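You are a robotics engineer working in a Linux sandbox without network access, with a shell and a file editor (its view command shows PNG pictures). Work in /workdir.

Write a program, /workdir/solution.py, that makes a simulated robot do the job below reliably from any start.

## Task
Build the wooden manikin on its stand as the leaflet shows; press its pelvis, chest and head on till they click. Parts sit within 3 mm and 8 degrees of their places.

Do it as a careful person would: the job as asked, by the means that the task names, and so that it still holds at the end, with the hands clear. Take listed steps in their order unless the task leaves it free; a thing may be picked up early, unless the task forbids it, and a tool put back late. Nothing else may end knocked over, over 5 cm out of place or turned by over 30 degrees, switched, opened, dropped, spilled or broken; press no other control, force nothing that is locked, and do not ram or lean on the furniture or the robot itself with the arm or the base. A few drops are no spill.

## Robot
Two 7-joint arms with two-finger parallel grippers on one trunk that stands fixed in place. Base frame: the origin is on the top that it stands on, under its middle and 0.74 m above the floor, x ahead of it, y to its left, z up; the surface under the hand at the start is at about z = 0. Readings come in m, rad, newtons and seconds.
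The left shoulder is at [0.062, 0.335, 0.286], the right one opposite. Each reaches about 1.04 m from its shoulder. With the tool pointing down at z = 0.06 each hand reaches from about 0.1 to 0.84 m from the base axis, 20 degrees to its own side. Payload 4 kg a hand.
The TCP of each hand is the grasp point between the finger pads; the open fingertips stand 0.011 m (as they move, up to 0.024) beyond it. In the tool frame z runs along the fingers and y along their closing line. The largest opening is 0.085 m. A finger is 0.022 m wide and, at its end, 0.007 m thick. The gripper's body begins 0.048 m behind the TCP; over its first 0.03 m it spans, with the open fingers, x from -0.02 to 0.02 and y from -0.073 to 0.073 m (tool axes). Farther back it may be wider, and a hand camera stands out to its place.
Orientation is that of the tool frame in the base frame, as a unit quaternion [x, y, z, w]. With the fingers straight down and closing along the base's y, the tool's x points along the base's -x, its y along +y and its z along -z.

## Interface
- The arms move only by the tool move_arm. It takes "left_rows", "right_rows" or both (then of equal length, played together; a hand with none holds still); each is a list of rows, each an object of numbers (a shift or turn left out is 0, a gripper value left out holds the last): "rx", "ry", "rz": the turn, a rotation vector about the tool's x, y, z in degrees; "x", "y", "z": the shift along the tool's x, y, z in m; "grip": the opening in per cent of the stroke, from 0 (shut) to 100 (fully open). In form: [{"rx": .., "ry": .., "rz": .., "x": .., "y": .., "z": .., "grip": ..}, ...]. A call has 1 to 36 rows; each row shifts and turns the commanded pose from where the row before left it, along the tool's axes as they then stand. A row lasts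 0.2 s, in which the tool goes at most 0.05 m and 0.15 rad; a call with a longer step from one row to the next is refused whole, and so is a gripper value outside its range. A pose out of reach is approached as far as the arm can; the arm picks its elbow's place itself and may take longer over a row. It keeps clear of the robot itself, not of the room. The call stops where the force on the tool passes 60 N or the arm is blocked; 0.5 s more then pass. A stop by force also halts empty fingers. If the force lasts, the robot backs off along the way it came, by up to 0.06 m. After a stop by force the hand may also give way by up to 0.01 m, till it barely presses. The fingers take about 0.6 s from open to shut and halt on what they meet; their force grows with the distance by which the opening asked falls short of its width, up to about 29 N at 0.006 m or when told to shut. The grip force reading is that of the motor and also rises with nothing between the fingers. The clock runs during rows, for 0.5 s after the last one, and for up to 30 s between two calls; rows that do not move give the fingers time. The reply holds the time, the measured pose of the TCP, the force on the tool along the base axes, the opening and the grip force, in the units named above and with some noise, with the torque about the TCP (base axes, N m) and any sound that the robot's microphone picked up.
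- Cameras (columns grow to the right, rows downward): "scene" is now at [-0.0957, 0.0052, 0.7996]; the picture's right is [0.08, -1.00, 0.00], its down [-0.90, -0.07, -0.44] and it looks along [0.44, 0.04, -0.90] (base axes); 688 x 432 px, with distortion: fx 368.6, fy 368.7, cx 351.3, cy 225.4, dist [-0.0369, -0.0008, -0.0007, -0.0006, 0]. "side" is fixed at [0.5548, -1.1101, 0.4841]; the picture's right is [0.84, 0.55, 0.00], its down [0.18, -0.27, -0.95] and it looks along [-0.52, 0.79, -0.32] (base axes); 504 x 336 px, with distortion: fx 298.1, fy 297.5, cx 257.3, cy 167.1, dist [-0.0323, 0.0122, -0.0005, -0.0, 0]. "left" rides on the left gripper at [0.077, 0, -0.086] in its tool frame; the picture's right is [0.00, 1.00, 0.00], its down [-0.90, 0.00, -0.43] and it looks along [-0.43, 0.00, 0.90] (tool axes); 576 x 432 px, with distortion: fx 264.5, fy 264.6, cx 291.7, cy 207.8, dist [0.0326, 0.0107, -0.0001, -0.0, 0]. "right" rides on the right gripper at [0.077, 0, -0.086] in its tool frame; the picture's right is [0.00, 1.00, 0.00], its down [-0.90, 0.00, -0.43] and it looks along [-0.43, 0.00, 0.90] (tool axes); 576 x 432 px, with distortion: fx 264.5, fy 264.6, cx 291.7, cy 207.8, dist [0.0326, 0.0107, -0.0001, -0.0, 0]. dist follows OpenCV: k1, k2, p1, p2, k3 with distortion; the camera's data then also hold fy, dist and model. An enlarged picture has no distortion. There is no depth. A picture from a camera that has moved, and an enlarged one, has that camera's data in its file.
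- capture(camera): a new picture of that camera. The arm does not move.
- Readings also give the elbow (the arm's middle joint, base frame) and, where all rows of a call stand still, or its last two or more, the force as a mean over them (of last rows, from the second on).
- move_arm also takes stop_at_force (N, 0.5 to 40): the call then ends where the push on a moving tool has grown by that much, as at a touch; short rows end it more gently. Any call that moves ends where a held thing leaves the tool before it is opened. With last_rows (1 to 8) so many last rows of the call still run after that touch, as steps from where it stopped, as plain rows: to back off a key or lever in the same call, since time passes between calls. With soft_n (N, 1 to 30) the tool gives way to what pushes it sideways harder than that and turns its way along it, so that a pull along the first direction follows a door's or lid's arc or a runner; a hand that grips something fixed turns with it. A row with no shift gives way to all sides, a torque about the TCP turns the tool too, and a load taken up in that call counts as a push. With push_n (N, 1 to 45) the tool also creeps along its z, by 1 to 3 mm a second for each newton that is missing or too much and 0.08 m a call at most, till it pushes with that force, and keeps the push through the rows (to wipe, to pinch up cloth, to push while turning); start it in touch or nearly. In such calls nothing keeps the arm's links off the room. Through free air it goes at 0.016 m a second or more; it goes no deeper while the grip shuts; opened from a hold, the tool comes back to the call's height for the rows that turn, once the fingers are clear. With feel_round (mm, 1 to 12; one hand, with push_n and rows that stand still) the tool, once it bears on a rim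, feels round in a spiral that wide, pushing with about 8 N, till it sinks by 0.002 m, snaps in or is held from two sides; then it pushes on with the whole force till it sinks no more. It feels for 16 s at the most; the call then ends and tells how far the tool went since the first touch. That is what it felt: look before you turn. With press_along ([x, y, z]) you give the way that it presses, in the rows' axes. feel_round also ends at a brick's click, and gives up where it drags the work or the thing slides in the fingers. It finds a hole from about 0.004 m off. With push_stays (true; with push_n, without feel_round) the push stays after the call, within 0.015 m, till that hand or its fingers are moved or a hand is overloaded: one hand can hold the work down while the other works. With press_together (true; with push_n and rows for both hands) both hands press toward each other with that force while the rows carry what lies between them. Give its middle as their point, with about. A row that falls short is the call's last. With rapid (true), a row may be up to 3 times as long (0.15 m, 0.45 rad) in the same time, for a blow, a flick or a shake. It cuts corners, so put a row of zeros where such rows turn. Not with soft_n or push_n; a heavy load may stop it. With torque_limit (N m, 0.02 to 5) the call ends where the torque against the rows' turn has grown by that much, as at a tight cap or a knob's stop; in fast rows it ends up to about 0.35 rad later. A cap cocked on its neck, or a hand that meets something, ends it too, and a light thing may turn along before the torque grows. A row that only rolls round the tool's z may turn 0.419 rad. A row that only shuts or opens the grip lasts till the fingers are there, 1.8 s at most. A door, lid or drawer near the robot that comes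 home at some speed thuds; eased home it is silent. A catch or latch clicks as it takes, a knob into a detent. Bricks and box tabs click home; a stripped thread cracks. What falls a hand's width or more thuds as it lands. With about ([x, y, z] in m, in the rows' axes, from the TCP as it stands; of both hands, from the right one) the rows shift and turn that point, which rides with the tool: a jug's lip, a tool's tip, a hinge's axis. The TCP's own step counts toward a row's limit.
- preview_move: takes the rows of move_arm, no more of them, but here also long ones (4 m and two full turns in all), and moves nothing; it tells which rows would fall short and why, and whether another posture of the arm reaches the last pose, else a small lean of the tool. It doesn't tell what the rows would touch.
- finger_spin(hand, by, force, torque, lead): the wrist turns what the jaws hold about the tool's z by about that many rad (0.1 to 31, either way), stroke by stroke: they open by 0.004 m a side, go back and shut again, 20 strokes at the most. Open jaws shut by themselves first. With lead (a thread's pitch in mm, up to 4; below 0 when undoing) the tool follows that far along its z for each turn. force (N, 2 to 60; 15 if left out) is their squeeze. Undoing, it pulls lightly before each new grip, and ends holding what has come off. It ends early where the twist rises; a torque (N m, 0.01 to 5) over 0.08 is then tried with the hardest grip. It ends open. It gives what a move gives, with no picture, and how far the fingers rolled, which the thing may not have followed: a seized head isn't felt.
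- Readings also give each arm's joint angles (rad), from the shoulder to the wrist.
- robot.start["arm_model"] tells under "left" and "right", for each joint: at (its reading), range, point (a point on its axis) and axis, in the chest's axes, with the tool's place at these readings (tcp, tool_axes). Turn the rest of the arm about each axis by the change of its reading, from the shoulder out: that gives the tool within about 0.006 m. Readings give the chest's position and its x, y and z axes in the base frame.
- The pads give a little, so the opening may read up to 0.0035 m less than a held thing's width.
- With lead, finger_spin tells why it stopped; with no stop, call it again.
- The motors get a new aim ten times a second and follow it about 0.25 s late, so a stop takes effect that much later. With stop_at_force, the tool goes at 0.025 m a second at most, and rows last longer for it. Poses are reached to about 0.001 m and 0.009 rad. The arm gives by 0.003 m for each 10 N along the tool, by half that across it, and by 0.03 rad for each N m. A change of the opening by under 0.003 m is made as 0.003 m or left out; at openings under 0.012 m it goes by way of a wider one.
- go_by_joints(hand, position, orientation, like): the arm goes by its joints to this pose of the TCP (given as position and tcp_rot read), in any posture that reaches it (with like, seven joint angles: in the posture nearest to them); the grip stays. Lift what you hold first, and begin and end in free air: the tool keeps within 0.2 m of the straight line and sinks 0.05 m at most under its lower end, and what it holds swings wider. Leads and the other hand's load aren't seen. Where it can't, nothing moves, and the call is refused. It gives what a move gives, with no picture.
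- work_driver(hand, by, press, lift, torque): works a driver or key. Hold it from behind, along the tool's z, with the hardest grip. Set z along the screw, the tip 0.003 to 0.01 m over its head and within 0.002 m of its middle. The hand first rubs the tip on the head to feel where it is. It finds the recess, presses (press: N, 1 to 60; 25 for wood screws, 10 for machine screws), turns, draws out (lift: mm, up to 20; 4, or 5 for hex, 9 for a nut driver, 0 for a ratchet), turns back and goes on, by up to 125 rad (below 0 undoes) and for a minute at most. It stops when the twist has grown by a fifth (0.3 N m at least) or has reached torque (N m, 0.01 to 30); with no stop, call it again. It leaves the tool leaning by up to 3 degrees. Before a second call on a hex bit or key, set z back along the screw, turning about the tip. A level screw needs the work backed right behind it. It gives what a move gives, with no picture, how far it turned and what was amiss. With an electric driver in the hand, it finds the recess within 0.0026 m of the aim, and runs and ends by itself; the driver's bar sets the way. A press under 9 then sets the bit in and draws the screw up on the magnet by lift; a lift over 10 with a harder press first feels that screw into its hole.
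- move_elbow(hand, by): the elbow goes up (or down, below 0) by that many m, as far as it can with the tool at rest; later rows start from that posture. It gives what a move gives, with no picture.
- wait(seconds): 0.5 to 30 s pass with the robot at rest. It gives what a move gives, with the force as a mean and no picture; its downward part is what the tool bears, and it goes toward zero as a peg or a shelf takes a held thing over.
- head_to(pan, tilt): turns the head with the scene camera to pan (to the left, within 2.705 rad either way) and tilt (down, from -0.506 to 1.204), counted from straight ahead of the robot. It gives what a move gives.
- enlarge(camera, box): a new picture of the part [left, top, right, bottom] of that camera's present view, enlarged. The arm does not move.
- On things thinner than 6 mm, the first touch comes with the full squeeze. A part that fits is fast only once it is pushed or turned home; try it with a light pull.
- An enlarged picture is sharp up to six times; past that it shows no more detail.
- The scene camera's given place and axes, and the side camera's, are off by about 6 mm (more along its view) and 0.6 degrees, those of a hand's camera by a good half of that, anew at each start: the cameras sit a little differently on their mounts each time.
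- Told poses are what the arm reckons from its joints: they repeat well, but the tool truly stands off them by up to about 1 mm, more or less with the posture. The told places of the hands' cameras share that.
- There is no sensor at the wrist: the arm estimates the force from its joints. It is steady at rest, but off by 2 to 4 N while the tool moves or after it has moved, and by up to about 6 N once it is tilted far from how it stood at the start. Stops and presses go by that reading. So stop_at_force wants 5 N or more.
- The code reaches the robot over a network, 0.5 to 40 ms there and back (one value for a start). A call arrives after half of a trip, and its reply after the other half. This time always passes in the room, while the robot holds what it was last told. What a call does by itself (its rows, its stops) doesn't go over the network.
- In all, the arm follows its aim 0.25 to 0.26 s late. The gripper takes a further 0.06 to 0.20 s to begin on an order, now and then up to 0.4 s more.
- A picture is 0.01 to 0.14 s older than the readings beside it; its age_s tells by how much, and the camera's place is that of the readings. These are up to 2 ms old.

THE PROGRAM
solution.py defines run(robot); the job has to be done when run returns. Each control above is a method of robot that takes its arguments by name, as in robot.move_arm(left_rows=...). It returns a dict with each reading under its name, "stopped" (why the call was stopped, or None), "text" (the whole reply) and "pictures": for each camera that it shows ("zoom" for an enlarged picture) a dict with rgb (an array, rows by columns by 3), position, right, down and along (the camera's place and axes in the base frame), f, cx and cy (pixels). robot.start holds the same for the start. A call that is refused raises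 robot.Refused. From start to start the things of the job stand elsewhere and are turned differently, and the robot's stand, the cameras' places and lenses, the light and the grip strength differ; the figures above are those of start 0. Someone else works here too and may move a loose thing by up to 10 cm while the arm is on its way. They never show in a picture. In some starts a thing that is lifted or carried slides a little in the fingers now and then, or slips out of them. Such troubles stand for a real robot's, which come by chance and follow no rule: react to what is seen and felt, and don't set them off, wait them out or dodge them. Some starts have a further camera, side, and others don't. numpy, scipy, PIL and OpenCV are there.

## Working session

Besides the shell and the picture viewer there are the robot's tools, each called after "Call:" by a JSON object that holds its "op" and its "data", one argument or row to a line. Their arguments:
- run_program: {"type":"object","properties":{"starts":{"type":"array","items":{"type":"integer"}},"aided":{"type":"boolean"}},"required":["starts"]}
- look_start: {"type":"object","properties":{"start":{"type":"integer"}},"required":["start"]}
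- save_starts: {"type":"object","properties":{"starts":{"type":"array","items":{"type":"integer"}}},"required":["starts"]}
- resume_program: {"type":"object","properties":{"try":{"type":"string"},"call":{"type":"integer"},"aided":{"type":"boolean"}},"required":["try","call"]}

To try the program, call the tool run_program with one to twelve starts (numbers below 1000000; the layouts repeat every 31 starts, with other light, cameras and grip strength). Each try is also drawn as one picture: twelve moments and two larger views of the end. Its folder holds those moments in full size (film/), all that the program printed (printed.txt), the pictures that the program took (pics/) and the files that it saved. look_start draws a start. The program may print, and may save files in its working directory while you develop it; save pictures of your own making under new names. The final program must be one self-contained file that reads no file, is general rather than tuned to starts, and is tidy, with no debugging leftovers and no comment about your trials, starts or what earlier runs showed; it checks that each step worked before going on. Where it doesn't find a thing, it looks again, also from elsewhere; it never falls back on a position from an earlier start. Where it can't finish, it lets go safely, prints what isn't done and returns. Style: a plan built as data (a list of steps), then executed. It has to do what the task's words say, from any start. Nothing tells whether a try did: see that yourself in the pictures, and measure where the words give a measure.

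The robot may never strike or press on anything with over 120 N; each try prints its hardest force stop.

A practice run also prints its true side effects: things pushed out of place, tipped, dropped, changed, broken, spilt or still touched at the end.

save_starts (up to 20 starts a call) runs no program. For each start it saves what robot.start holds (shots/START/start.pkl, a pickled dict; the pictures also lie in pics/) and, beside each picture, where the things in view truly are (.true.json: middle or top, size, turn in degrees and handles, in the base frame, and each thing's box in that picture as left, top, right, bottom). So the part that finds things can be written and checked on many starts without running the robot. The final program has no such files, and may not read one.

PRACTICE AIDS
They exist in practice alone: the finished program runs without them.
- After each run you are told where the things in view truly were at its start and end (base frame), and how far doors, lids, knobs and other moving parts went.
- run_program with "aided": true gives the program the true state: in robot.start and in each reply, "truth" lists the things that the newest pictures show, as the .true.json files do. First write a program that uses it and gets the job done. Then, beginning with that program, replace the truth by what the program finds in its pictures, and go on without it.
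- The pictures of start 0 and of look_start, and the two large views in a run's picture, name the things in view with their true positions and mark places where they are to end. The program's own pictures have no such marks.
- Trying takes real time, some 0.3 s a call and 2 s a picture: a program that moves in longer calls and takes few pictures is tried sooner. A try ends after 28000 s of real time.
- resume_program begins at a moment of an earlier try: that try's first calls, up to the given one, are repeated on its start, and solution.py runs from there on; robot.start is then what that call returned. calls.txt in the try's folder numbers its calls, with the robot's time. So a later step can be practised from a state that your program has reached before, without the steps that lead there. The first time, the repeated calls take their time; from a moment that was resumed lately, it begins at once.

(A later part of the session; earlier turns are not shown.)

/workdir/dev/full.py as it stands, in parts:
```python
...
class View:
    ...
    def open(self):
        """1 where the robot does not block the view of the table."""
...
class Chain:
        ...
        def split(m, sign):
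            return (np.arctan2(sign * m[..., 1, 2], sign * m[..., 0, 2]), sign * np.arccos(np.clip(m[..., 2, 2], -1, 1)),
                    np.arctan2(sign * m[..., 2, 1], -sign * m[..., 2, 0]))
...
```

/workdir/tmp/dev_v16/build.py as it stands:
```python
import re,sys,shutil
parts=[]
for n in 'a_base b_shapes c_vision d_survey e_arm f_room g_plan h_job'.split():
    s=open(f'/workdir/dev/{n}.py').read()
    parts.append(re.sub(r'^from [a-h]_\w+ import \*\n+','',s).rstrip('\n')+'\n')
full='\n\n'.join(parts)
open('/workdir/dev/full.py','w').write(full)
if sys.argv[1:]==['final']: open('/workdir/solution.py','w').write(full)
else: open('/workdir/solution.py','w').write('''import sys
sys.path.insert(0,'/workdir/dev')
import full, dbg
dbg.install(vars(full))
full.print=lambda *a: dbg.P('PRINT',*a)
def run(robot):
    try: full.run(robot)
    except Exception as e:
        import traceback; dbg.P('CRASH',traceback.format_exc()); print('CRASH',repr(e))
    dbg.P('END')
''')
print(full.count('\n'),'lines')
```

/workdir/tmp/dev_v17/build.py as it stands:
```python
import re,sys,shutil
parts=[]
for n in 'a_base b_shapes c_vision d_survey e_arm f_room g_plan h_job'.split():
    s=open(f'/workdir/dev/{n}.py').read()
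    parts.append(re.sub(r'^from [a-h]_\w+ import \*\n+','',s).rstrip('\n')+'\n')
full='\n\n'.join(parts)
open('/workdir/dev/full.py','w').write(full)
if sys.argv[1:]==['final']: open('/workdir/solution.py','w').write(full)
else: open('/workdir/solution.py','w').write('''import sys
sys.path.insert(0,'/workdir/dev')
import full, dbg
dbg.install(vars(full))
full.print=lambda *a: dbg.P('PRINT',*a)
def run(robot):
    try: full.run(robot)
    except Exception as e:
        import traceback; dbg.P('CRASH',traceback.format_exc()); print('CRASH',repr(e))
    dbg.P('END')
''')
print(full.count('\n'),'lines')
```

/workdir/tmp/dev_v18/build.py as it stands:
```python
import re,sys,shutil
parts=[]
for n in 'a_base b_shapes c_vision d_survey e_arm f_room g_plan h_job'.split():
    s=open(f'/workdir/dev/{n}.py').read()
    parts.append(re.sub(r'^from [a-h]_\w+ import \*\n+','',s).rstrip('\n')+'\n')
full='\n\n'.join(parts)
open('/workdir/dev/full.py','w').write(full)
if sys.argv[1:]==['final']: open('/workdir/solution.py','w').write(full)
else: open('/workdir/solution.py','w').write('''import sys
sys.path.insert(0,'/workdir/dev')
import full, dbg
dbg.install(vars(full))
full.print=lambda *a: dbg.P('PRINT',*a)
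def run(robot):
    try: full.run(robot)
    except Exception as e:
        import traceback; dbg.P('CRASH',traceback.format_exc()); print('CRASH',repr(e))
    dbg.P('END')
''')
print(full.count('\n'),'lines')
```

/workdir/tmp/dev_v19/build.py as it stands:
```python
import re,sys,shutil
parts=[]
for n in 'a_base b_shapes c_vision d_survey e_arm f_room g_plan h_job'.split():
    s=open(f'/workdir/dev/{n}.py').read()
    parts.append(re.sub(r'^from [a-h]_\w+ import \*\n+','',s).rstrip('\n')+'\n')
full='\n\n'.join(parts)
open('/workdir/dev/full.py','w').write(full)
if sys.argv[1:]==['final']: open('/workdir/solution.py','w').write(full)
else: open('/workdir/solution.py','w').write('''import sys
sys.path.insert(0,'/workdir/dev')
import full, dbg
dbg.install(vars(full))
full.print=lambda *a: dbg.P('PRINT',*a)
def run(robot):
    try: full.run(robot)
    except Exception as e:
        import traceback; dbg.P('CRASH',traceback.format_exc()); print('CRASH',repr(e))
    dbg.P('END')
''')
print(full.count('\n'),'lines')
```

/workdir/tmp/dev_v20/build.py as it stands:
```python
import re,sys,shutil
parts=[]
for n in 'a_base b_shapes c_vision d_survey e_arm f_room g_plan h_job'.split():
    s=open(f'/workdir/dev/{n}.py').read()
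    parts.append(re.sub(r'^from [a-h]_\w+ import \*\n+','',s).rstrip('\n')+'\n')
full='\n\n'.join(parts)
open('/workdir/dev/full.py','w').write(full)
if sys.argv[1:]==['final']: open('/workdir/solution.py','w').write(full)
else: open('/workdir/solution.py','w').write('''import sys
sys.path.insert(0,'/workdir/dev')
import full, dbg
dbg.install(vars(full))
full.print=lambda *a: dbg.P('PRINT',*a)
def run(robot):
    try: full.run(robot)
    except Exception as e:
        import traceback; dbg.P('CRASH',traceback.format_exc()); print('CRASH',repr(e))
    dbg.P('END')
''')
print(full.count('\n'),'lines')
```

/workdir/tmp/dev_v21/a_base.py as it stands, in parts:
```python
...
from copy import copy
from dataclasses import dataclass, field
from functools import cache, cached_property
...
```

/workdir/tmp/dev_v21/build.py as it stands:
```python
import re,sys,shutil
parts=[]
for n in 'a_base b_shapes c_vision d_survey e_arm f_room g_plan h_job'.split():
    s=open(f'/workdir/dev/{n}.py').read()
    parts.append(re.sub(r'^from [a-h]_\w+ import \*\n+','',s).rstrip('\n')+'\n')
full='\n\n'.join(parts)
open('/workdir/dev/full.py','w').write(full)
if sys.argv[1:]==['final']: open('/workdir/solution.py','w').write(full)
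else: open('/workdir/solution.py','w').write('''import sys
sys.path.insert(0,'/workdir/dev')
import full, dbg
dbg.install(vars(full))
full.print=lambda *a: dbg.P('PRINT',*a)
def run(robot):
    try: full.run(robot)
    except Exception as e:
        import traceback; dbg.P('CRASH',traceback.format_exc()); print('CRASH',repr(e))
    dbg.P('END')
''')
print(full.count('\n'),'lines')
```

```bash
cd /workdir; python dev/build.py final; rm -rf tmp/dev_v21; cp -r dev tmp/dev_v21; python - <<'E'
import ast,re,builtins
src=open('/workdir/solution.py').read(); t=ast.parse(src)
defs=set()
for n in ast.walk(t):
    if isinstance(n,(ast.FunctionDef,ast.ClassDef)): defs.add(n.name)
for n in t.body:
    if isinstance(n,ast.Assign):
        for x in ast.walk(n):
            if isinstance(x,ast.Name) and isinstance(x.ctx,ast.Store): defs.add(x.id)
    if isinstance(n,(ast.Import,ast.ImportFrom)):
        for a in n.names: defs.add(a.asname or a.name)
print('unused',[d for d in defs if len(re.findall(r'\b'+d+r'\b',src))<2 and not d.startswith('__')])
import symtable
top={s.get_name() for s in symtable.symtable(src,'s','exec').get_symbols() if s.is_assigned() or s.is_imported() or s.is_namespace()}
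def walk(tb):
    for s in tb.get_symbols():
        if s.is_global() and s.get_name() not in top and not hasattr(builtins,s.get_name()): print('undefined',tb.get_name(),s.get_name())
    for c in tb.get_children(): walk(c)
walk(symtable.symtable(src,'s','exec'))
print('longest',max(map(len,src.split('\n'))), [w for w in ('open(','pickle','truth','start 6','dbg') if w in src])
E
grep -n "open(" solution.py; sed -n '/^def best_shove/,/^# -----.*the plan/p' solution.py
```

```text
2494 lines
unused ['field']
longest 153 ['open(']
371:    def open(self):
2336:    def reopen(self, step):
2363:            self.reopen(step)
2370:            self.reopen(step)
2441:                self.reopen(step)
def best_shove(room, part, spots, pushes, costs):
    """The cheapest of the pushes, from these spots near a part, for which a hand has room; or None."""
    rng, count = room.rng, len(spots)
    yaws = np.arctan2(pushes[:, 1], pushes[:, 0]) + rng.normal(rng.choice((-90, 90), count), 15) * DEG
    leans = rot(direction(rng.uniform(0, 2 * np.pi, count), 0), rng.uniform(0, 50 * DEG, count))
    tips = frame(leans @ rot(EZ, yaws) @ rot(EY, np.pi), spots * (1, 1, 0))
    starts = raised(tips, needed_lift(room, tips, np.zeros(count)) + 0.0015) @ shift(-finger_reach(0) * EZ)
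    ends, planners = shift(pushes) @ starts, [Planner(room, arm, part) for arm in room.arms]
    costs = np.array([costs + lean(tips) + each.rough_cost(starts, each.before) + each.rough_cost(ends, each.carrying) for each in planners])
    cheapest = zip(*np.unravel_index(np.argsort(costs, axis=None)[:300], costs.shape))
    return first_of(planners[which].shove(starts[i], ends[i]) for which, i in cheapest if costs[which, i] < np.inf)


def best_slide(room, part, count=4000):
    """A shove that slides a part to where a hand has more room to take it; None if there is none, or if the part may sit on a peg."""
    floor = room.floor(part.middle[None])[0]
    if part.skin[:, 2].min() > floor + 0.004 or floor > 0 and part.pose[2, 2] > 0.8:
        return None
    planner, body = Planner(room, room.arms[0], part), thinned(part.skin, 0.012)
    ways, lengths = direction(room.rng.uniform(0, 2 * np.pi, count), 0), room.rng.uniform(0.04, 0.12, (count, 1))
    behind = 0.018 - np.min(ways @ (part.skin - part.middle).T, 1, keepdims=True)
    paths = (body + np.linspace(0.2, 1, 5)[:, None, None] * (lengths * ways)[:, None, None]).reshape(count, -1, 3)
    free = (room.floor(paths).max(1) <= floor) & (planner.carrying.gap(paths, np.zeros(1), 0.008) > 0.007)
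    spots = np.r_[[part.middle], part.middle + lengths * ways]
    astray, cramped = norm(spots[:, :2] - np.clip(spots[:, :2], *room.work_area())), planner.crampedness(spots)
    costs = np.where(free & (astray[1:] <= astray[0]) & (cramped[1:] < cramped[0] + 1), (cramped + astray / 0.02)[1:], np.inf)
    return best_shove(room, part, part.middle - behind * ways, (behind + lengths - 0.008) * ways, costs)


def depths_under(board, part):
    """For each point of a part, how far it lies inside the board's edges, along the board's x and y."""
    pose, half = board
    return half[:2] - np.abs(apply(inverse(pose), part.skin)[:, :2])


def best_uncovering(room, part, board, count=600):
    """A shove against the edge of a board that lies on a part, which lays the part bare; or None."""
    (pose, half), depths = board, depths_under(board, part).max(0)
    middle, axis = place(inverse(pose), part.middle), depths.argmin()
    out, along = (np.sign(middle[i]) * pose[:3, i] for i in (axis, 1 - axis))
    aside = room.rng.uniform(0.02, 0.07, count)
    spots = part.middle + (half[axis] + 0.02 - abs(middle[axis])) * out - np.outer(part.kind.radius + aside, along)
    return best_shove(room, part, spots, np.tile(-(0.02 + depths[axis] + 0.01) * out, (count, 1)), aside / 0.05)


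# ---------------------------------------------------------------- the plan
```

```bash
cd /workdir; sed -i 's/^from dataclasses import dataclass, field$/from dataclasses import dataclass/' dev/a_base.py; python dev/build.py final; python -c "import solution"; cp solution.py tmp/final_v21.py
```

```text
2494 lines
```

Call:
{"op": "run_program", "data": {
  "starts": [68,69,70,71,72,73,74,75,76,77,78,79]
}}

```text
start 68: the program ran to its end; ended at 1531 s after 918 calls; force stops 0; side effects: none; picture: runs/038_start68/film.png
truly, at the start (base frame, m): manikin foot middle [0.314, 0.274, 0.03], turned -18.0 degrees; manikin shin middle [0.436, 0.332, 0.036], turned -156.0 degrees; manikin thigh middle [0.283, 0.394, 0.05], turned 150.0 degrees; manikin foot middle [0.416, -0.139, 0.016], turned 22.0 degrees; manikin shin middle [0.163, 0.307, 0.036], turned -77.0 degrees; manikin thigh middle [0.168, 0.033, 0.036], turned -114.0 degrees; manikin waist middle [0.414, 0.277, 0.009], turned 14.0 degrees; manikin upper arm middle [0.137, 0.091, 0.008], turned 153.0 degrees; manikin forearm middle [0.281, -0.053, 0.052], turned -90.0 degrees; manikin upper arm middle [0.401, 0.16, 0.008], turned 160.0 degrees; manikin forearm middle [0.281, -0.123, 0.052], turned -90.0 degrees; manikin pelvis middle [0.355, 0.482, 0.013], turned 174.0 degrees; manikin chest middle [0.403, -0.039, 0.017], turned -2.0 degrees; manikin head middle [0.244, 0.33, 0.028], turned 17.0 degrees; manikin leaflet middle [0.584, 0.085, 0.133], turned -85.0 degrees; peg board middle [0.283, -0.05, 0.021], turned -90.0 degrees
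truly, at the end (base frame, m): manikin foot middle [0.24, 0.123, 0.026], turned -89.0 degrees; manikin shin middle [0.25, 0.123, 0.067], turned 35.0 degrees; manikin thigh middle [0.25, 0.123, 0.128], turned 66.0 degrees; manikin foot middle [0.241, 0.157, 0.026], turned -90.0 degrees; manikin shin middle [0.25, 0.157, 0.067], turned 85.0 degrees; manikin thigh middle [0.25, 0.157, 0.128], turned -141.0 degrees; manikin waist middle [0.25, 0.141, 0.198], turned 179.0 degrees; manikin upper arm middle [0.25, 0.205, 0.245], turned 90.0 degrees; manikin forearm middle [0.25, 0.235, 0.281], turned -92.0 degrees; manikin upper arm middle [0.25, 0.075, 0.245], turned -90.0 degrees; manikin forearm middle [0.249, 0.044, 0.281], turned -94.0 degrees; manikin pelvis middle [0.25, 0.14, 0.188], turned -90.0 degrees; manikin chest middle [0.25, 0.14, 0.243], turned -90.0 degrees; manikin head middle [0.25, 0.14, 0.289], turned 1.0 degrees; frame side middle [0.297, -0.71, 0.051], turned 0.0 degrees; frame side middle [0.297, -0.775, 0.051], turned 0.0 degrees
Trouble at 'put on the left foot': the foot does not lie as it seemed to.
The manikin is built.

start 69: the program ran to its end; ended at 1394 s after 922 calls; force stops 0; side effects: none; picture: runs/038_start69/film.png
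truly, at the start (base frame, m): manikin foot middle [0.33, 0.227, 0.03], turned -9.0 degrees; manikin shin middle [0.395, 0.176, 0.036], turned 68.0 degrees; manikin thigh middle [0.149, 0.214, 0.036], turned -124.0 degrees; manikin foot middle [0.316, -0.072, 0.03], turned -148.0 degrees; manikin shin middle [0.284, -0.275, 0.036], turned -172.0 degrees; manikin thigh middle [0.165, -0.069, 0.036], turned 11.0 degrees; manikin waist middle [0.388, 0.233, 0.015], turned -177.0 degrees; manikin upper arm middle [0.168, 0.347, 0.008], turned 94.0 degrees; manikin forearm middle [0.292, -0.166, 0.052], turned -89.0 degrees; manikin upper arm middle [0.23, -0.256, 0.021], turned -107.0 degrees; manikin forearm middle [0.293, -0.236, 0.052], turned -89.0 degrees; manikin pelvis middle [0.113, 0.034, 0.013], turned -40.0 degrees; manikin chest middle [0.425, 0.02, 0.017], turned 94.0 degrees; manikin head middle [0.292, 0.395, 0.014], turned 103.0 degrees; manikin leaflet middle [0.58, 0.117, 0.133], turned -90.0 degrees; peg board middle [0.283, 0.23, 0.021], turned -90.0 degrees
truly, at the end (base frame, m): manikin foot middle [0.241, 0.023, 0.026], turned -90.0 degrees; manikin shin middle [0.251, 0.023, 0.067], turned 46.0 degrees; manikin thigh middle [0.25, 0.058, 0.128], turned -44.0 degrees; manikin foot middle [0.24, 0.057, 0.026], turned -91.0 degrees; manikin shin middle [0.25, 0.057, 0.067], turned -56.0 degrees; manikin thigh middle [0.251, 0.023, 0.128], turned 59.0 degrees; manikin waist middle [0.25, 0.04, 0.198], turned 110.0 degrees; manikin upper arm middle [0.25, 0.105, 0.245], turned 90.0 degrees; manikin forearm middle [0.25, 0.135, 0.281], turned -88.0 degrees; manikin upper arm middle [0.25, -0.025, 0.245], turned -90.0 degrees; manikin forearm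 middle [0.25, -0.056, 0.281], turned -89.0 degrees; manikin pelvis middle [0.25, 0.04, 0.188], turned -90.0 degrees; manikin chest middle [0.25, 0.04, 0.243], turned -90.0 degrees; manikin head middle [0.25, 0.04, 0.289], turned 22.0 degrees; acrylic pane middle [0.33, -0.63, 0.053], turned -90.0 degrees; frame base middle [0.235, -0.65, 0.073], turned -90.0 degrees
The manikin is built.

start 70: the program ran to its end; ended at 1577 s after 1116 calls; force stops 0; side effects: none; picture: runs/038_start70/film.png
truly, at the start (base frame, m): manikin foot middle [0.361, 0.506, 0.016], turned -54.0 degrees; manikin shin middle [0.348, 0.611, 0.05], turned 61.0 degrees; manikin thigh middle [0.125, 0.586, 0.036], turned 72.0 degrees; manikin foot middle [0.256, 0.11, 0.016], turned 82.0 degrees; manikin shin middle [0.333, 0.183, 0.05], turned -84.0 degrees; manikin thigh middle [0.124, 0.214, 0.036], turned -76.0 degrees; manikin waist middle [0.247, 0.776, 0.009], turned -180.0 degrees; manikin upper arm middle [0.358, 0.767, 0.008], turned -168.0 degrees; manikin forearm middle [0.296, 0.244, 0.052], turned -89.0 degrees; manikin upper arm middle [0.418, 0.185, 0.008], turned -94.0 degrees; manikin forearm middle [0.297, 0.174, 0.052], turned -89.0 degrees; manikin pelvis middle [0.208, 0.534, 0.027], turned 19.0 degrees; manikin chest middle [0.356, 0.393, 0.017], turned 97.0 degrees; manikin head middle [0.305, 0.711, 0.028], turned -34.0 degrees; peg board middle [0.283, 0.63, 0.021], turned -90.0 degrees; peg board middle [0.298, 0.247, 0.021], turned -89.0 degrees
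truly, at the end (base frame, m): manikin foot middle [0.241, 0.457, 0.026], turned -89.0 degrees; manikin shin middle [0.25, 0.457, 0.067], turned -170.0 degrees; manikin thigh middle [0.25, 0.457, 0.128], turned 96.0 degrees; manikin foot middle [0.241, 0.423, 0.026], turned -91.0 degrees; manikin shin middle [0.25, 0.423, 0.067], turned -144.0 degrees; manikin thigh middle [0.25, 0.423, 0.128], turned -172.0 degrees; manikin waist middle [0.25, 0.44, 0.198], turned -23.0 degrees; manikin upper arm middle [0.25, 0.505, 0.245], turned 90.0 degrees; manikin forearm middle [0.25, 0.345, 0.281], turned -88.0 degrees; manikin upper arm middle [0.25, 0.375, 0.245], turned -90.0 degrees; manikin forearm middle [0.25, 0.536, 0.281], turned -92.0 degrees; manikin pelvis middle [0.25, 0.44, 0.188], turned -90.0 degrees; manikin chest middle [0.25, 0.44, 0.243], turned 90.0 degrees; manikin head middle [0.25, 0.44, 0.289], turned -136.0 degrees; peg board middle [0.283, 0.63, 0.021], turned -90.0 degrees; frame side middle [0.297, -0.475, 0.051], turned 0.0 degrees
Trouble at 'put on the head': the left arm was stopped on its way: stopped (left hand): the held thing left the tool; the commanded pose is now the measured one.
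The manikin is built.

start 71: the program ran to its end; ended at 1956 s after 1328 calls; force stops 0; side effects: none; picture: runs/038_start71/film.png
truly, at the start (base frame, m): manikin foot middle [0.403, 0.086, 0.016], turned -158.0 degrees; manikin shin middle [0.364, 0.308, 0.05], turned -26.0 degrees; manikin thigh middle [0.136, 0.011, 0.036], turned 82.0 degrees; manikin foot middle [0.259, -0.19, 0.016], turned -38.0 degrees; manikin shin middle [0.149, 0.081, 0.036], turned 149.0 degrees; manikin thigh middle [0.247, 0.011, 0.05], turned 85.0 degrees; manikin waist middle [0.376, 0.469, 0.009], turned 130.0 degrees; manikin upper arm middle [0.282, 0.254, 0.022], turned -87.0 degrees; manikin forearm middle [0.297, -0.056, 0.052], turned -90.0 degrees; manikin upper arm middle [0.153, 0.206, 0.008], turned 118.0 degrees; manikin forearm middle [0.296, -0.126, 0.052], turned -90.0 degrees; manikin pelvis middle [0.243, 0.397, 0.027], turned -119.0 degrees; manikin chest middle [0.152, -0.122, 0.017], turned 26.0 degrees; manikin head middle [0.39, 0.194, 0.014], turned -32.0 degrees; peg board middle [0.299, -0.053, 0.021], turned -90.0 degrees; manikin leaflet middle [0.594, 0.238, 0.133], turned -96.0 degrees
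truly, at the end (base frame, m): manikin foot middle [0.241, 0.157, 0.026], turned -90.0 degrees; manikin shin middle [0.25, 0.122, 0.067], turned -77.0 degrees; manikin thigh middle [0.25, 0.157, 0.128], turned 117.0 degrees; manikin foot middle [0.241, 0.123, 0.026], turned -90.0 degrees; manikin shin middle [0.251, 0.157, 0.067], turned -45.0 degrees; manikin thigh middle [0.25, 0.122, 0.128], turned 138.0 degrees; manikin waist middle [0.25, 0.141, 0.198], turned 44.0 degrees; manikin upper arm middle [0.25, 0.205, 0.245], turned 90.0 degrees; manikin forearm middle [0.25, 0.236, 0.281], turned -93.0 degrees; manikin upper arm middle [0.25, 0.075, 0.245], turned -90.0 degrees; manikin forearm middle [0.25, 0.044, 0.281], turned -90.0 degrees; manikin pelvis middle [0.25, 0.14, 0.188], turned -90.0 degrees; manikin chest middle [0.25, 0.14, 0.243], turned -90.0 degrees; manikin head middle [0.25, 0.14, 0.289], turned 115.0 degrees; frame side middle [0.297, -0.71, 0.051], turned 0.0 degrees; frame side middle [0.297, -0.775, 0.051], turned 0.0 degrees
Trouble at 'put on the right foot': the foot does not lie as it seemed to.
Trouble at 'put on the right foot': the right hand falls short of its goal.
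The manikin is built.

start 72: the program ran to its end; ended at 1497 s after 999 calls; force stops 0; side effects: none; picture: runs/038_start72/film.png
truly, at the start (base frame, m): manikin foot middle [0.392, 0.505, 0.016], turned -151.0 degrees; manikin shin middle [0.427, 0.394, 0.036], turned -151.0 degrees; manikin thigh middle [0.319, 0.689, 0.05], turned 129.0 degrees; manikin foot middle [0.405, 0.577, 0.016], turned -147.0 degrees; manikin shin middle [0.335, 0.422, 0.036], turned -163.0 degrees; manikin thigh middle [0.331, 0.357, 0.011], turned -60.0 degrees; manikin waist middle [0.17, 0.621, 0.009], turned 9.0 degrees; manikin upper arm middle [0.263, 0.793, 0.008], turned 34.0 degrees; manikin forearm middle [0.263, 0.228, 0.052], turned -90.0 degrees; manikin upper arm middle [0.397, 0.147, 0.008], turned 87.0 degrees; manikin forearm middle [0.262, 0.158, 0.052], turned -90.0 degrees; manikin pelvis middle [0.174, 0.554, 0.015], turned -154.0 degrees; manikin chest middle [0.394, 0.269, 0.017], turned -53.0 degrees; manikin head middle [0.152, 0.705, 0.014], turned -176.0 degrees; peg board middle [0.283, 0.63, 0.021], turned -90.0 degrees; top rail middle [0.288, -0.075, 0.007], turned 0.0 degrees
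truly, at the end (base frame, m): manikin foot middle [0.241, 0.457, 0.026], turned -91.0 degrees; manikin shin middle [0.25, 0.423, 0.067], turned -170.0 degrees; manikin thigh middle [0.25, 0.423, 0.128], turned -33.0 degrees; manikin foot middle [0.241, 0.423, 0.026], turned -90.0 degrees; manikin shin middle [0.25, 0.457, 0.067], turned -82.0 degrees; manikin thigh middle [0.251, 0.457, 0.128], turned 107.0 degrees; manikin waist middle [0.251, 0.44, 0.198], turned 81.0 degrees; manikin upper arm middle [0.25, 0.505, 0.245], turned 90.0 degrees; manikin forearm middle [0.25, 0.344, 0.281], turned -90.0 degrees; manikin upper arm middle [0.25, 0.375, 0.245], turned -90.0 degrees; manikin forearm middle [0.25, 0.536, 0.281], turned -86.0 degrees; manikin pelvis middle [0.25, 0.44, 0.188], turned -90.0 degrees; manikin chest middle [0.25, 0.44, 0.243], turned -90.0 degrees; manikin head middle [0.25, 0.44, 0.289], turned 68.0 degrees; peg board middle [0.283, 0.63, 0.021], turned -90.0 degrees; frame side middle [0.297, -0.475, 0.051], turned 0.0 degrees
The manikin is built.

start 73: the program ran to its end; ended at 3403 s after 1462 calls; force stops 0; side effects: none; picture: runs/038_start73/film.png
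truly, at the start (base frame, m): manikin foot middle [0.394, 0.199, 0.016], turned -26.0 degrees; manikin shin middle [0.423, -0.149, 0.036], turned -176.0 degrees; manikin thigh middle [0.176, 0.313, 0.036], turned -177.0 degrees; manikin foot middle [0.404, 0.006, 0.016], turned 22.0 degrees; manikin shin middle [0.145, -0.077, 0.036], turned 106.0 degrees; manikin thigh middle [0.273, -0.379, 0.05], turned -79.0 degrees; manikin waist middle [0.144, 0.165, 0.009], turned -59.0 degrees; manikin upper arm middle [0.252, 0.313, 0.008], turned -23.0 degrees; manikin forearm middle [0.246, -0.266, 0.052], turned -111.0 degrees; manikin upper arm middle [0.147, -0.344, 0.015], turned -80.0 degrees; manikin forearm middle [0.22, -0.331, 0.052], turned -111.0 degrees; manikin pelvis middle [0.116, 0.206, 0.013], turned -42.0 degrees; manikin chest middle [0.122, -0.192, 0.017], turned 33.0 degrees; manikin head middle [0.421, -0.068, 0.014], turned 55.0 degrees; manikin leaflet middle [0.595, -0.058, 0.133], turned -87.0 degrees; peg board middle [0.283, 0.18, 0.021], turned -90.0 degrees
truly, at the end (base frame, m): manikin foot middle [0.241, -0.026, 0.026], turned -90.0 degrees; manikin shin middle [0.25, -0.026, 0.067], turned -6.0 degrees; manikin thigh middle [0.25, 0.007, 0.128], turned -76.0 degrees; manikin foot middle [0.24, 0.007, 0.026], turned -90.0 degrees; manikin shin middle [0.25, 0.007, 0.067], turned 113.0 degrees; manikin thigh middle [0.25, -0.027, 0.128], turned 52.0 degrees; manikin waist middle [0.25, -0.01, 0.198], turned 154.0 degrees; manikin upper arm middle [0.25, -0.075, 0.245], turned -90.0 degrees; manikin forearm middle [0.246, -0.266, 0.052], turned -111.0 degrees; manikin upper arm middle [0.125, -0.349, 0.008], turned -85.0 degrees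; manikin forearm middle [0.393, -0.281, 0.038], turned -117.0 degrees; manikin pelvis middle [0.25, -0.01, 0.188], turned -90.0 degrees; manikin chest middle [0.25, -0.01, 0.243], turned -90.0 degrees; manikin head middle [0.25, -0.01, 0.289], turned 84.0 degrees; acrylic pane middle [0.33, -0.68, 0.053], turned -90.0 degrees; window mount middle [0.37, -0.68, 0.053], turned -90.0 degrees
Trouble at 'put on the head': the head does not lie as it seemed to.
Trouble at 'put on the right upper arm': the right hand was stopped: stopped in row 3 (right hand): the held thing left the tool; the commanded pose is now the measured one.
Trouble at 'put on the right upper arm': no upper arm is to be seen.
Trouble at 'put on the right upper arm': no upper arm is to be seen.
Trouble at 'put on the right upper arm': no upper arm is to be seen.
Trouble at 'put on the right upper arm': no upper arm is to be seen.
Trouble at 'put on the right upper arm': no upper arm is to be seen.
Trouble at 'put on the right upper arm': no upper arm is to be seen.
Trouble at 'put on the right upper arm': no upper arm is to be seen.
Trouble at 'put on the right upper arm': no upper arm is to be seen.
Trouble at 'put on the right upper arm': no upper arm is to be seen.
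Trouble at 'put on the right upper arm': no upper arm is to be seen.
Not done: put on the right upper arm; put on the left forearm; put on the right forearm; look the figure over; take the hands away.

start 74: the program ran to its end; ended at 1426 s after 1013 calls; force stops 0; side effects: none; picture: runs/038_start74/film.png
truly, at the start (base frame, m): manikin foot middle [0.157, 0.579, 0.016], turned 143.0 degrees; manikin shin middle [0.443, 0.339, 0.036], turned 44.0 degrees; manikin thigh middle [0.393, 0.467, 0.036], turned 37.0 degrees; manikin foot middle [0.408, 0.18, 0.016], turned -72.0 degrees; manikin shin middle [0.35, 0.181, 0.05], turned -4.0 degrees; manikin thigh middle [0.409, 0.255, 0.011], turned -98.0 degrees; manikin waist middle [0.165, 0.442, 0.009], turned 96.0 degrees; manikin upper arm middle [0.404, 0.627, 0.008], turned 55.0 degrees; manikin forearm middle [0.281, 0.247, 0.052], turned -90.0 degrees; manikin upper arm middle [0.399, 0.38, 0.008], turned 104.0 degrees; manikin forearm middle [0.281, 0.177, 0.052], turned -90.0 degrees; manikin pelvis middle [0.384, 0.762, 0.013], turned 122.0 degrees; manikin chest middle [0.143, 0.207, 0.017], turned -97.0 degrees; manikin head middle [0.121, 0.7, 0.014], turned 158.0 degrees; peg board middle [0.283, 0.63, 0.021], turned -90.0 degrees; top rail middle [0.288, -0.075, 0.007], turned 0.0 degrees
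truly, at the end (base frame, m): manikin foot middle [0.241, 0.457, 0.026], turned -89.0 degrees; manikin shin middle [0.25, 0.423, 0.067], turned 76.0 degrees; manikin thigh middle [0.25, 0.423, 0.128], turned 44.0 degrees; manikin foot middle [0.241, 0.423, 0.026], turned -91.0 degrees; manikin shin middle [0.25, 0.457, 0.067], turned 143.0 degrees; manikin thigh middle [0.25, 0.457, 0.128], turned -139.0 degrees; manikin waist middle [0.25, 0.44, 0.198], turned 71.0 degrees; manikin upper arm middle [0.251, 0.375, 0.245], turned -90.0 degrees; manikin forearm middle [0.249, 0.536, 0.281], turned -91.0 degrees; manikin upper arm middle [0.25, 0.505, 0.245], turned 90.0 degrees; manikin forearm middle [0.251, 0.344, 0.281], turned -89.0 degrees; manikin pelvis middle [0.25, 0.44, 0.188], turned -90.0 degrees; manikin chest middle [0.25, 0.44, 0.243], turned -90.0 degrees; manikin head middle [0.25, 0.44, 0.289], turned -52.0 degrees; peg board middle [0.283, 0.63, 0.021], turned -90.0 degrees; frame side middle [0.297, -0.475, 0.051], turned 0.0 degrees
The manikin is built.

start 75: the program ran to its end; ended at 1720 s after 1069 calls; force stops 0; side effects: none; picture: runs/038_start75/film.png
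truly, at the start (base frame, m): manikin foot middle [0.119, -0.005, 0.016], turned 7.0 degrees; manikin shin middle [0.42, 0.159, 0.036], turned 172.0 degrees; manikin thigh middle [0.439, 0.029, 0.036], turned -87.0 degrees; manikin foot middle [0.114, -0.114, 0.016], turned -66.0 degrees; manikin shin middle [0.388, -0.236, 0.036], turned -161.0 degrees; manikin thigh middle [0.438, 0.106, 0.036], turned 60.0 degrees; manikin waist middle [0.154, 0.287, 0.009], turned 31.0 degrees; manikin upper arm middle [0.365, -0.035, 0.008], turned -87.0 degrees; manikin forearm middle [0.285, -0.25, 0.052], turned -97.0 degrees; manikin upper arm middle [0.176, -0.32, 0.011], turned 83.0 degrees; manikin forearm middle [0.276, -0.319, 0.052], turned -97.0 degrees; manikin pelvis middle [0.109, 0.033, 0.013], turned -10.0 degrees; manikin chest middle [0.138, -0.195, 0.017], turned -93.0 degrees; manikin head middle [0.343, 0.329, 0.014], turned -161.0 degrees; manikin leaflet middle [0.578, -0.018, 0.133], turned -87.0 degrees; peg board middle [0.287, -0.247, 0.021], turned -97.0 degrees
truly, at the end (base frame, m): manikin foot middle [0.24, 0.008, 0.026], turned -91.0 degrees; manikin shin middle [0.25, -0.026, 0.067], turned -2.0 degrees; manikin thigh middle [0.25, 0.007, 0.128], turned -138.0 degrees; manikin foot middle [0.241, -0.027, 0.026], turned -90.0 degrees; manikin shin middle [0.25, 0.007, 0.067], turned 175.0 degrees; manikin thigh middle [0.25, -0.027, 0.128], turned 83.0 degrees; manikin waist middle [0.25, -0.009, 0.198], turned 116.0 degrees; manikin upper arm middle [0.249, -0.075, 0.245], turned -91.0 degrees; manikin forearm middle [0.252, 0.086, 0.281], turned -90.0 degrees; manikin upper arm middle [0.251, 0.055, 0.245], turned 89.0 degrees; manikin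 forearm middle [0.249, -0.105, 0.281], turned -92.0 degrees; manikin pelvis middle [0.25, -0.01, 0.188], turned -90.0 degrees; manikin chest middle [0.25, -0.01, 0.243], turned -91.0 degrees; manikin head middle [0.25, -0.01, 0.289], turned 37.0 degrees; acrylic pane middle [0.33, -0.68, 0.053], turned -90.0 degrees; window mount middle [0.37, -0.68, 0.053], turned -90.0 degrees
Trouble at 'put on the right upper arm': the upper arm did not stay as it was set down.
The manikin is built.

start 76: the program ran to its end; ended at 1453 s after 947 calls; force stops 0; side effects: none; picture: runs/038_start76/film.png
truly, at the start (base frame, m): manikin foot middle [0.155, 0.833, 0.016], turned -62.0 degrees; manikin shin middle [0.348, 0.548, 0.036], turned 55.0 degrees; manikin thigh middle [0.375, 0.599, 0.036], turned 100.0 degrees; manikin foot middle [0.168, 0.271, 0.016], turned 158.0 degrees; manikin shin middle [0.424, 0.373, 0.036], turned 117.0 degrees; manikin waist middle [0.148, 0.597, 0.009], turned 176.0 degrees; manikin upper arm middle [0.296, 0.733, 0.022], turned -33.0 degrees; manikin forearm middle [0.281, 0.347, 0.052], turned -90.0 degrees; manikin upper arm middle [0.355, 0.253, 0.021], turned -109.0 degrees; manikin forearm middle [0.281, 0.277, 0.052], turned -90.0 degrees; manikin pelvis middle [0.236, 0.882, 0.013], turned 91.0 degrees; manikin chest middle [0.416, 0.494, 0.017], turned -70.0 degrees; manikin head middle [0.418, 0.674, 0.014], turned 110.0 degrees; manikin leaflet middle [0.592, 0.535, 0.133], turned -91.0 degrees; window mount middle [0.37, -0.13, 0.053], turned -90.0 degrees; ball and cone sketch middle [0.41, -0.13, 0.053], turned -90.0 degrees
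truly, at the end (base frame, m): manikin foot middle [0.24, 0.523, 0.026], turned -89.0 degrees; manikin thigh middle [0.25, 0.557, 0.128], turned 168.0 degrees; manikin waist middle [0.25, 0.54, 0.198], turned 166.0 degrees; manikin upper arm middle [0.25, 0.605, 0.245], turned 90.0 degrees; manikin forearm middle [0.25, 0.636, 0.281], turned -90.0 degrees; manikin upper arm middle [0.25, 0.475, 0.245], turned -90.0 degrees; manikin forearm middle [0.249, 0.444, 0.281], turned -85.0 degrees; manikin pelvis middle [0.25, 0.54, 0.188], turned -90.0 degrees; manikin chest middle [0.25, 0.54, 0.243], turned -90.0 degrees; manikin head middle [0.25, 0.54, 0.289], turned 179.0 degrees; peg board middle [0.283, 0.73, 0.021], turned -90.0 degrees; manikin stand middle [0.25, 0.54, 0.086], turned -90.0 degrees
The manikin is built.

start 77: the program ran to its end; ended at 1924 s after 1175 calls; force stops 0; side effects: none; picture: runs/038_start77/film.png
truly, at the start (base frame, m): manikin foot middle [0.149, 0.666, 0.016], turned -127.0 degrees; manikin shin middle [0.352, 0.7, 0.05], turned 50.0 degrees; manikin thigh middle [0.36, 0.508, 0.036], turned 121.0 degrees; manikin foot middle [0.429, 0.641, 0.016], turned -103.0 degrees; manikin shin middle [0.142, 0.306, 0.036], turned -42.0 degrees; manikin thigh middle [0.131, 0.435, 0.036], turned 53.0 degrees; manikin waist middle [0.16, 0.833, 0.009], turned -6.0 degrees; manikin upper arm middle [0.349, 0.819, 0.021], turned -180.0 degrees; manikin forearm middle [0.308, 0.32, 0.052], turned -94.0 degrees; manikin upper arm middle [0.234, 0.231, 0.021], turned 41.0 degrees; manikin forearm middle [0.303, 0.25, 0.052], turned -94.0 degrees; manikin pelvis middle [0.11, 0.609, 0.013], turned -156.0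 degrees; manikin chest middle [0.389, 0.371, 0.031], turned 83.0 degrees; manikin head middle [0.441, 0.783, 0.014], turned -161.0 degrees; top rail middle [0.288, 0.025, 0.007], turned 0.0 degrees; window mount middle [0.37, -0.13, 0.053], turned -90.0 degrees
truly, at the end (base frame, m): manikin foot middle [0.24, 0.557, 0.026], turned -91.0 degrees; manikin shin middle [0.25, 0.557, 0.067], turned 151.0 degrees; manikin thigh middle [0.251, 0.523, 0.128], turned 85.0 degrees; manikin foot middle [0.241, 0.523, 0.026], turned -91.0 degrees; manikin shin middle [0.251, 0.523, 0.067], turned -130.0 degrees; manikin thigh middle [0.25, 0.558, 0.128], turned 74.0 degrees; manikin waist middle [0.251, 0.54, 0.198], turned 180.0 degrees; manikin upper arm middle [0.25, 0.475, 0.245], turned -90.0 degrees; manikin forearm middle [0.251, 0.636, 0.281], turned -89.0 degrees; manikin upper arm middle [0.25, 0.605, 0.245], turned 90.0 degrees; manikin forearm middle [0.25, 0.444, 0.281], turned -89.0 degrees; manikin pelvis middle [0.25, 0.54, 0.188], turned -89.0 degrees; manikin chest middle [0.25, 0.54, 0.243], turned -90.0 degrees; manikin head middle [0.25, 0.54, 0.289], turned -69.0 degrees; peg board middle [0.295, 0.72, 0.021], turned -88.0 degrees; manikin stand middle [0.25, 0.54, 0.086], turned -90.0 degrees
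Trouble at 'put on the right foot': the left hand was stopped: stopped in row 1 (left hand): the held thing left the tool; the commanded pose is now the measured one.
Trouble at 'put on the waist': the left arm was stopped on its way: stopped (left hand): the held thing left the tool; the commanded pose is now the measured one.
The manikin is built.

start 78: the program ran to its end; ended at 1322 s after 863 calls; force stops 0; side effects: none; picture: runs/038_start78/film.png
truly, at the start (base frame, m): manikin foot middle [0.202, 0.297, 0.03], turned -87.0 degrees; manikin shin middle [0.399, 0.335, 0.036], turned 36.0 degrees; manikin thigh middle [0.245, 0.146, 0.011], turned -154.0 degrees; manikin foot middle [0.382, -0.031, 0.016], turned -52.0 degrees; manikin shin middle [0.358, 0.209, 0.036], turned -171.0 degrees; manikin thigh middle [0.17, 0.007, 0.014], turned -157.0 degrees; manikin waist middle [0.291, 0.408, 0.009], turned -107.0 degrees; manikin upper arm middle [0.112, 0.119, 0.008], turned 106.0 degrees; manikin forearm middle [0.163, -0.133, 0.052], turned -79.0 degrees; manikin upper arm middle [0.376, -0.117, 0.008], turned 97.0 degrees; manikin forearm middle [0.176, -0.202, 0.052], turned -79.0 degrees; manikin pelvis middle [0.171, 0.41, 0.014], turned 145.0 degrees; manikin chest middle [0.242, -0.193, 0.031], turned -73.0 degrees; manikin head middle [0.068, 0.207, 0.014], turned 140.0 degrees; manikin leaflet middle [0.542, 0.007, 0.133], turned -93.0 degrees; peg board middle [0.164, -0.13, 0.021], turned -79.0 degrees
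truly, at the end (base frame, m): manikin foot middle [0.19, 0.106, 0.026], turned -90.0 degrees; manikin shin middle [0.2, 0.106, 0.067], turned -153.0 degrees; manikin thigh middle [0.2, 0.106, 0.128], turned 82.0 degrees; manikin foot middle [0.19, 0.072, 0.026], turned -89.0 degrees; manikin shin middle [0.2, 0.072, 0.067], turned 174.0 degrees; manikin thigh middle [0.2, 0.072, 0.128], turned -175.0 degrees; manikin waist middle [0.2, 0.089, 0.198], turned -104.0 degrees; manikin upper arm middle [0.2, 0.154, 0.245], turned 90.0 degrees; manikin forearm middle [0.2, 0.185, 0.281], turned -90.0 degrees; manikin upper arm middle [0.2, 0.024, 0.245], turned -90.0 degrees; manikin forearm middle [0.2, -0.007, 0.281], turned -89.0 degrees; manikin pelvis middle [0.2, 0.089, 0.188], turned -90.0 degrees; manikin chest middle [0.2, 0.089, 0.243], turned -90.0 degrees; manikin head middle [0.2, 0.089, 0.289], turned -34.0 degrees; acrylic pane middle [0.28, -0.58, 0.053], turned -90.0 degrees; frame side middle [0.247, -0.76, 0.051], turned 0.0 degrees
The manikin is built.

start 79: the program ran to its end; ended at 1831 s after 1132 calls; force stops 0; side effects: none; picture: runs/038_start79/film.png
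truly, at the start (base frame, m): manikin foot middle [0.278, 0.872, 0.016], turned -170.0 degrees; manikin shin middle [0.437, 0.46, 0.036], turned 150.0 degrees; manikin thigh middle [0.131, 0.69, 0.011], turned 82.0 degrees; manikin foot middle [0.417, 0.62, 0.016], turned 123.0 degrees; manikin shin middle [0.343, 0.503, 0.036], turned 101.0 degrees; manikin thigh middle [0.331, 0.572, 0.036], turned 90.0 degrees; manikin waist middle [0.219, 0.695, 0.023], turned 17.0 degrees; manikin upper arm middle [0.115, 0.543, 0.008], turned 21.0 degrees; manikin forearm middle [0.258, 0.358, 0.052], turned -90.0 degrees; manikin upper arm middle [0.152, 0.312, 0.015], turned 47.0 degrees; manikin forearm middle [0.258, 0.288, 0.052], turned -90.0 degrees; manikin pelvis middle [0.363, 0.842, 0.013], turned 20.0 degrees; manikin chest middle [0.267, 0.192, 0.017], turned -174.0 degrees; manikin head middle [0.185, 0.809, 0.028], turned 0.0 degrees; window mount middle [0.37, -0.13, 0.053], turned -90.0 degrees; ball and cone sketch middle [0.41, -0.13, 0.053], turned -90.0 degrees
truly, at the end (base frame, m): manikin foot middle [0.24, 0.523, 0.026], turned -89.0 degrees; manikin shin middle [0.25, 0.523, 0.067], turned 176.0 degrees; manikin thigh middle [0.25, 0.557, 0.128], turned 148.0 degrees; manikin foot middle [0.24, 0.557, 0.026], turned -90.0 degrees; manikin shin middle [0.25, 0.557, 0.067], turned -106.0 degrees; manikin thigh middle [0.25, 0.523, 0.128], turned 94.0 degrees; manikin waist middle [0.25, 0.54, 0.198], turned -60.0 degrees; manikin upper arm middle [0.25, 0.475, 0.245], turned -90.0 degrees; manikin forearm middle [0.25, 0.636, 0.281], turned -91.0 degrees; manikin upper arm middle [0.25, 0.605, 0.245], turned 90.0 degrees; manikin forearm middle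 [0.251, 0.445, 0.281], turned -90.0 degrees; manikin pelvis middle [0.25, 0.54, 0.188], turned -90.0 degrees; manikin chest middle [0.25, 0.54, 0.243], turned -90.0 degrees; manikin head middle [0.25, 0.54, 0.289], turned -83.0 degrees; peg board middle [0.264, 0.72, 0.021], turned -90.0 degrees; manikin stand middle [0.25, 0.54, 0.086], turned -90.0 degrees
Trouble at 'put on the pelvis': the left arm was stopped on its way: stopped (left hand): the held thing left the tool; the commanded pose is now the measured one.
The manikin is built.
```

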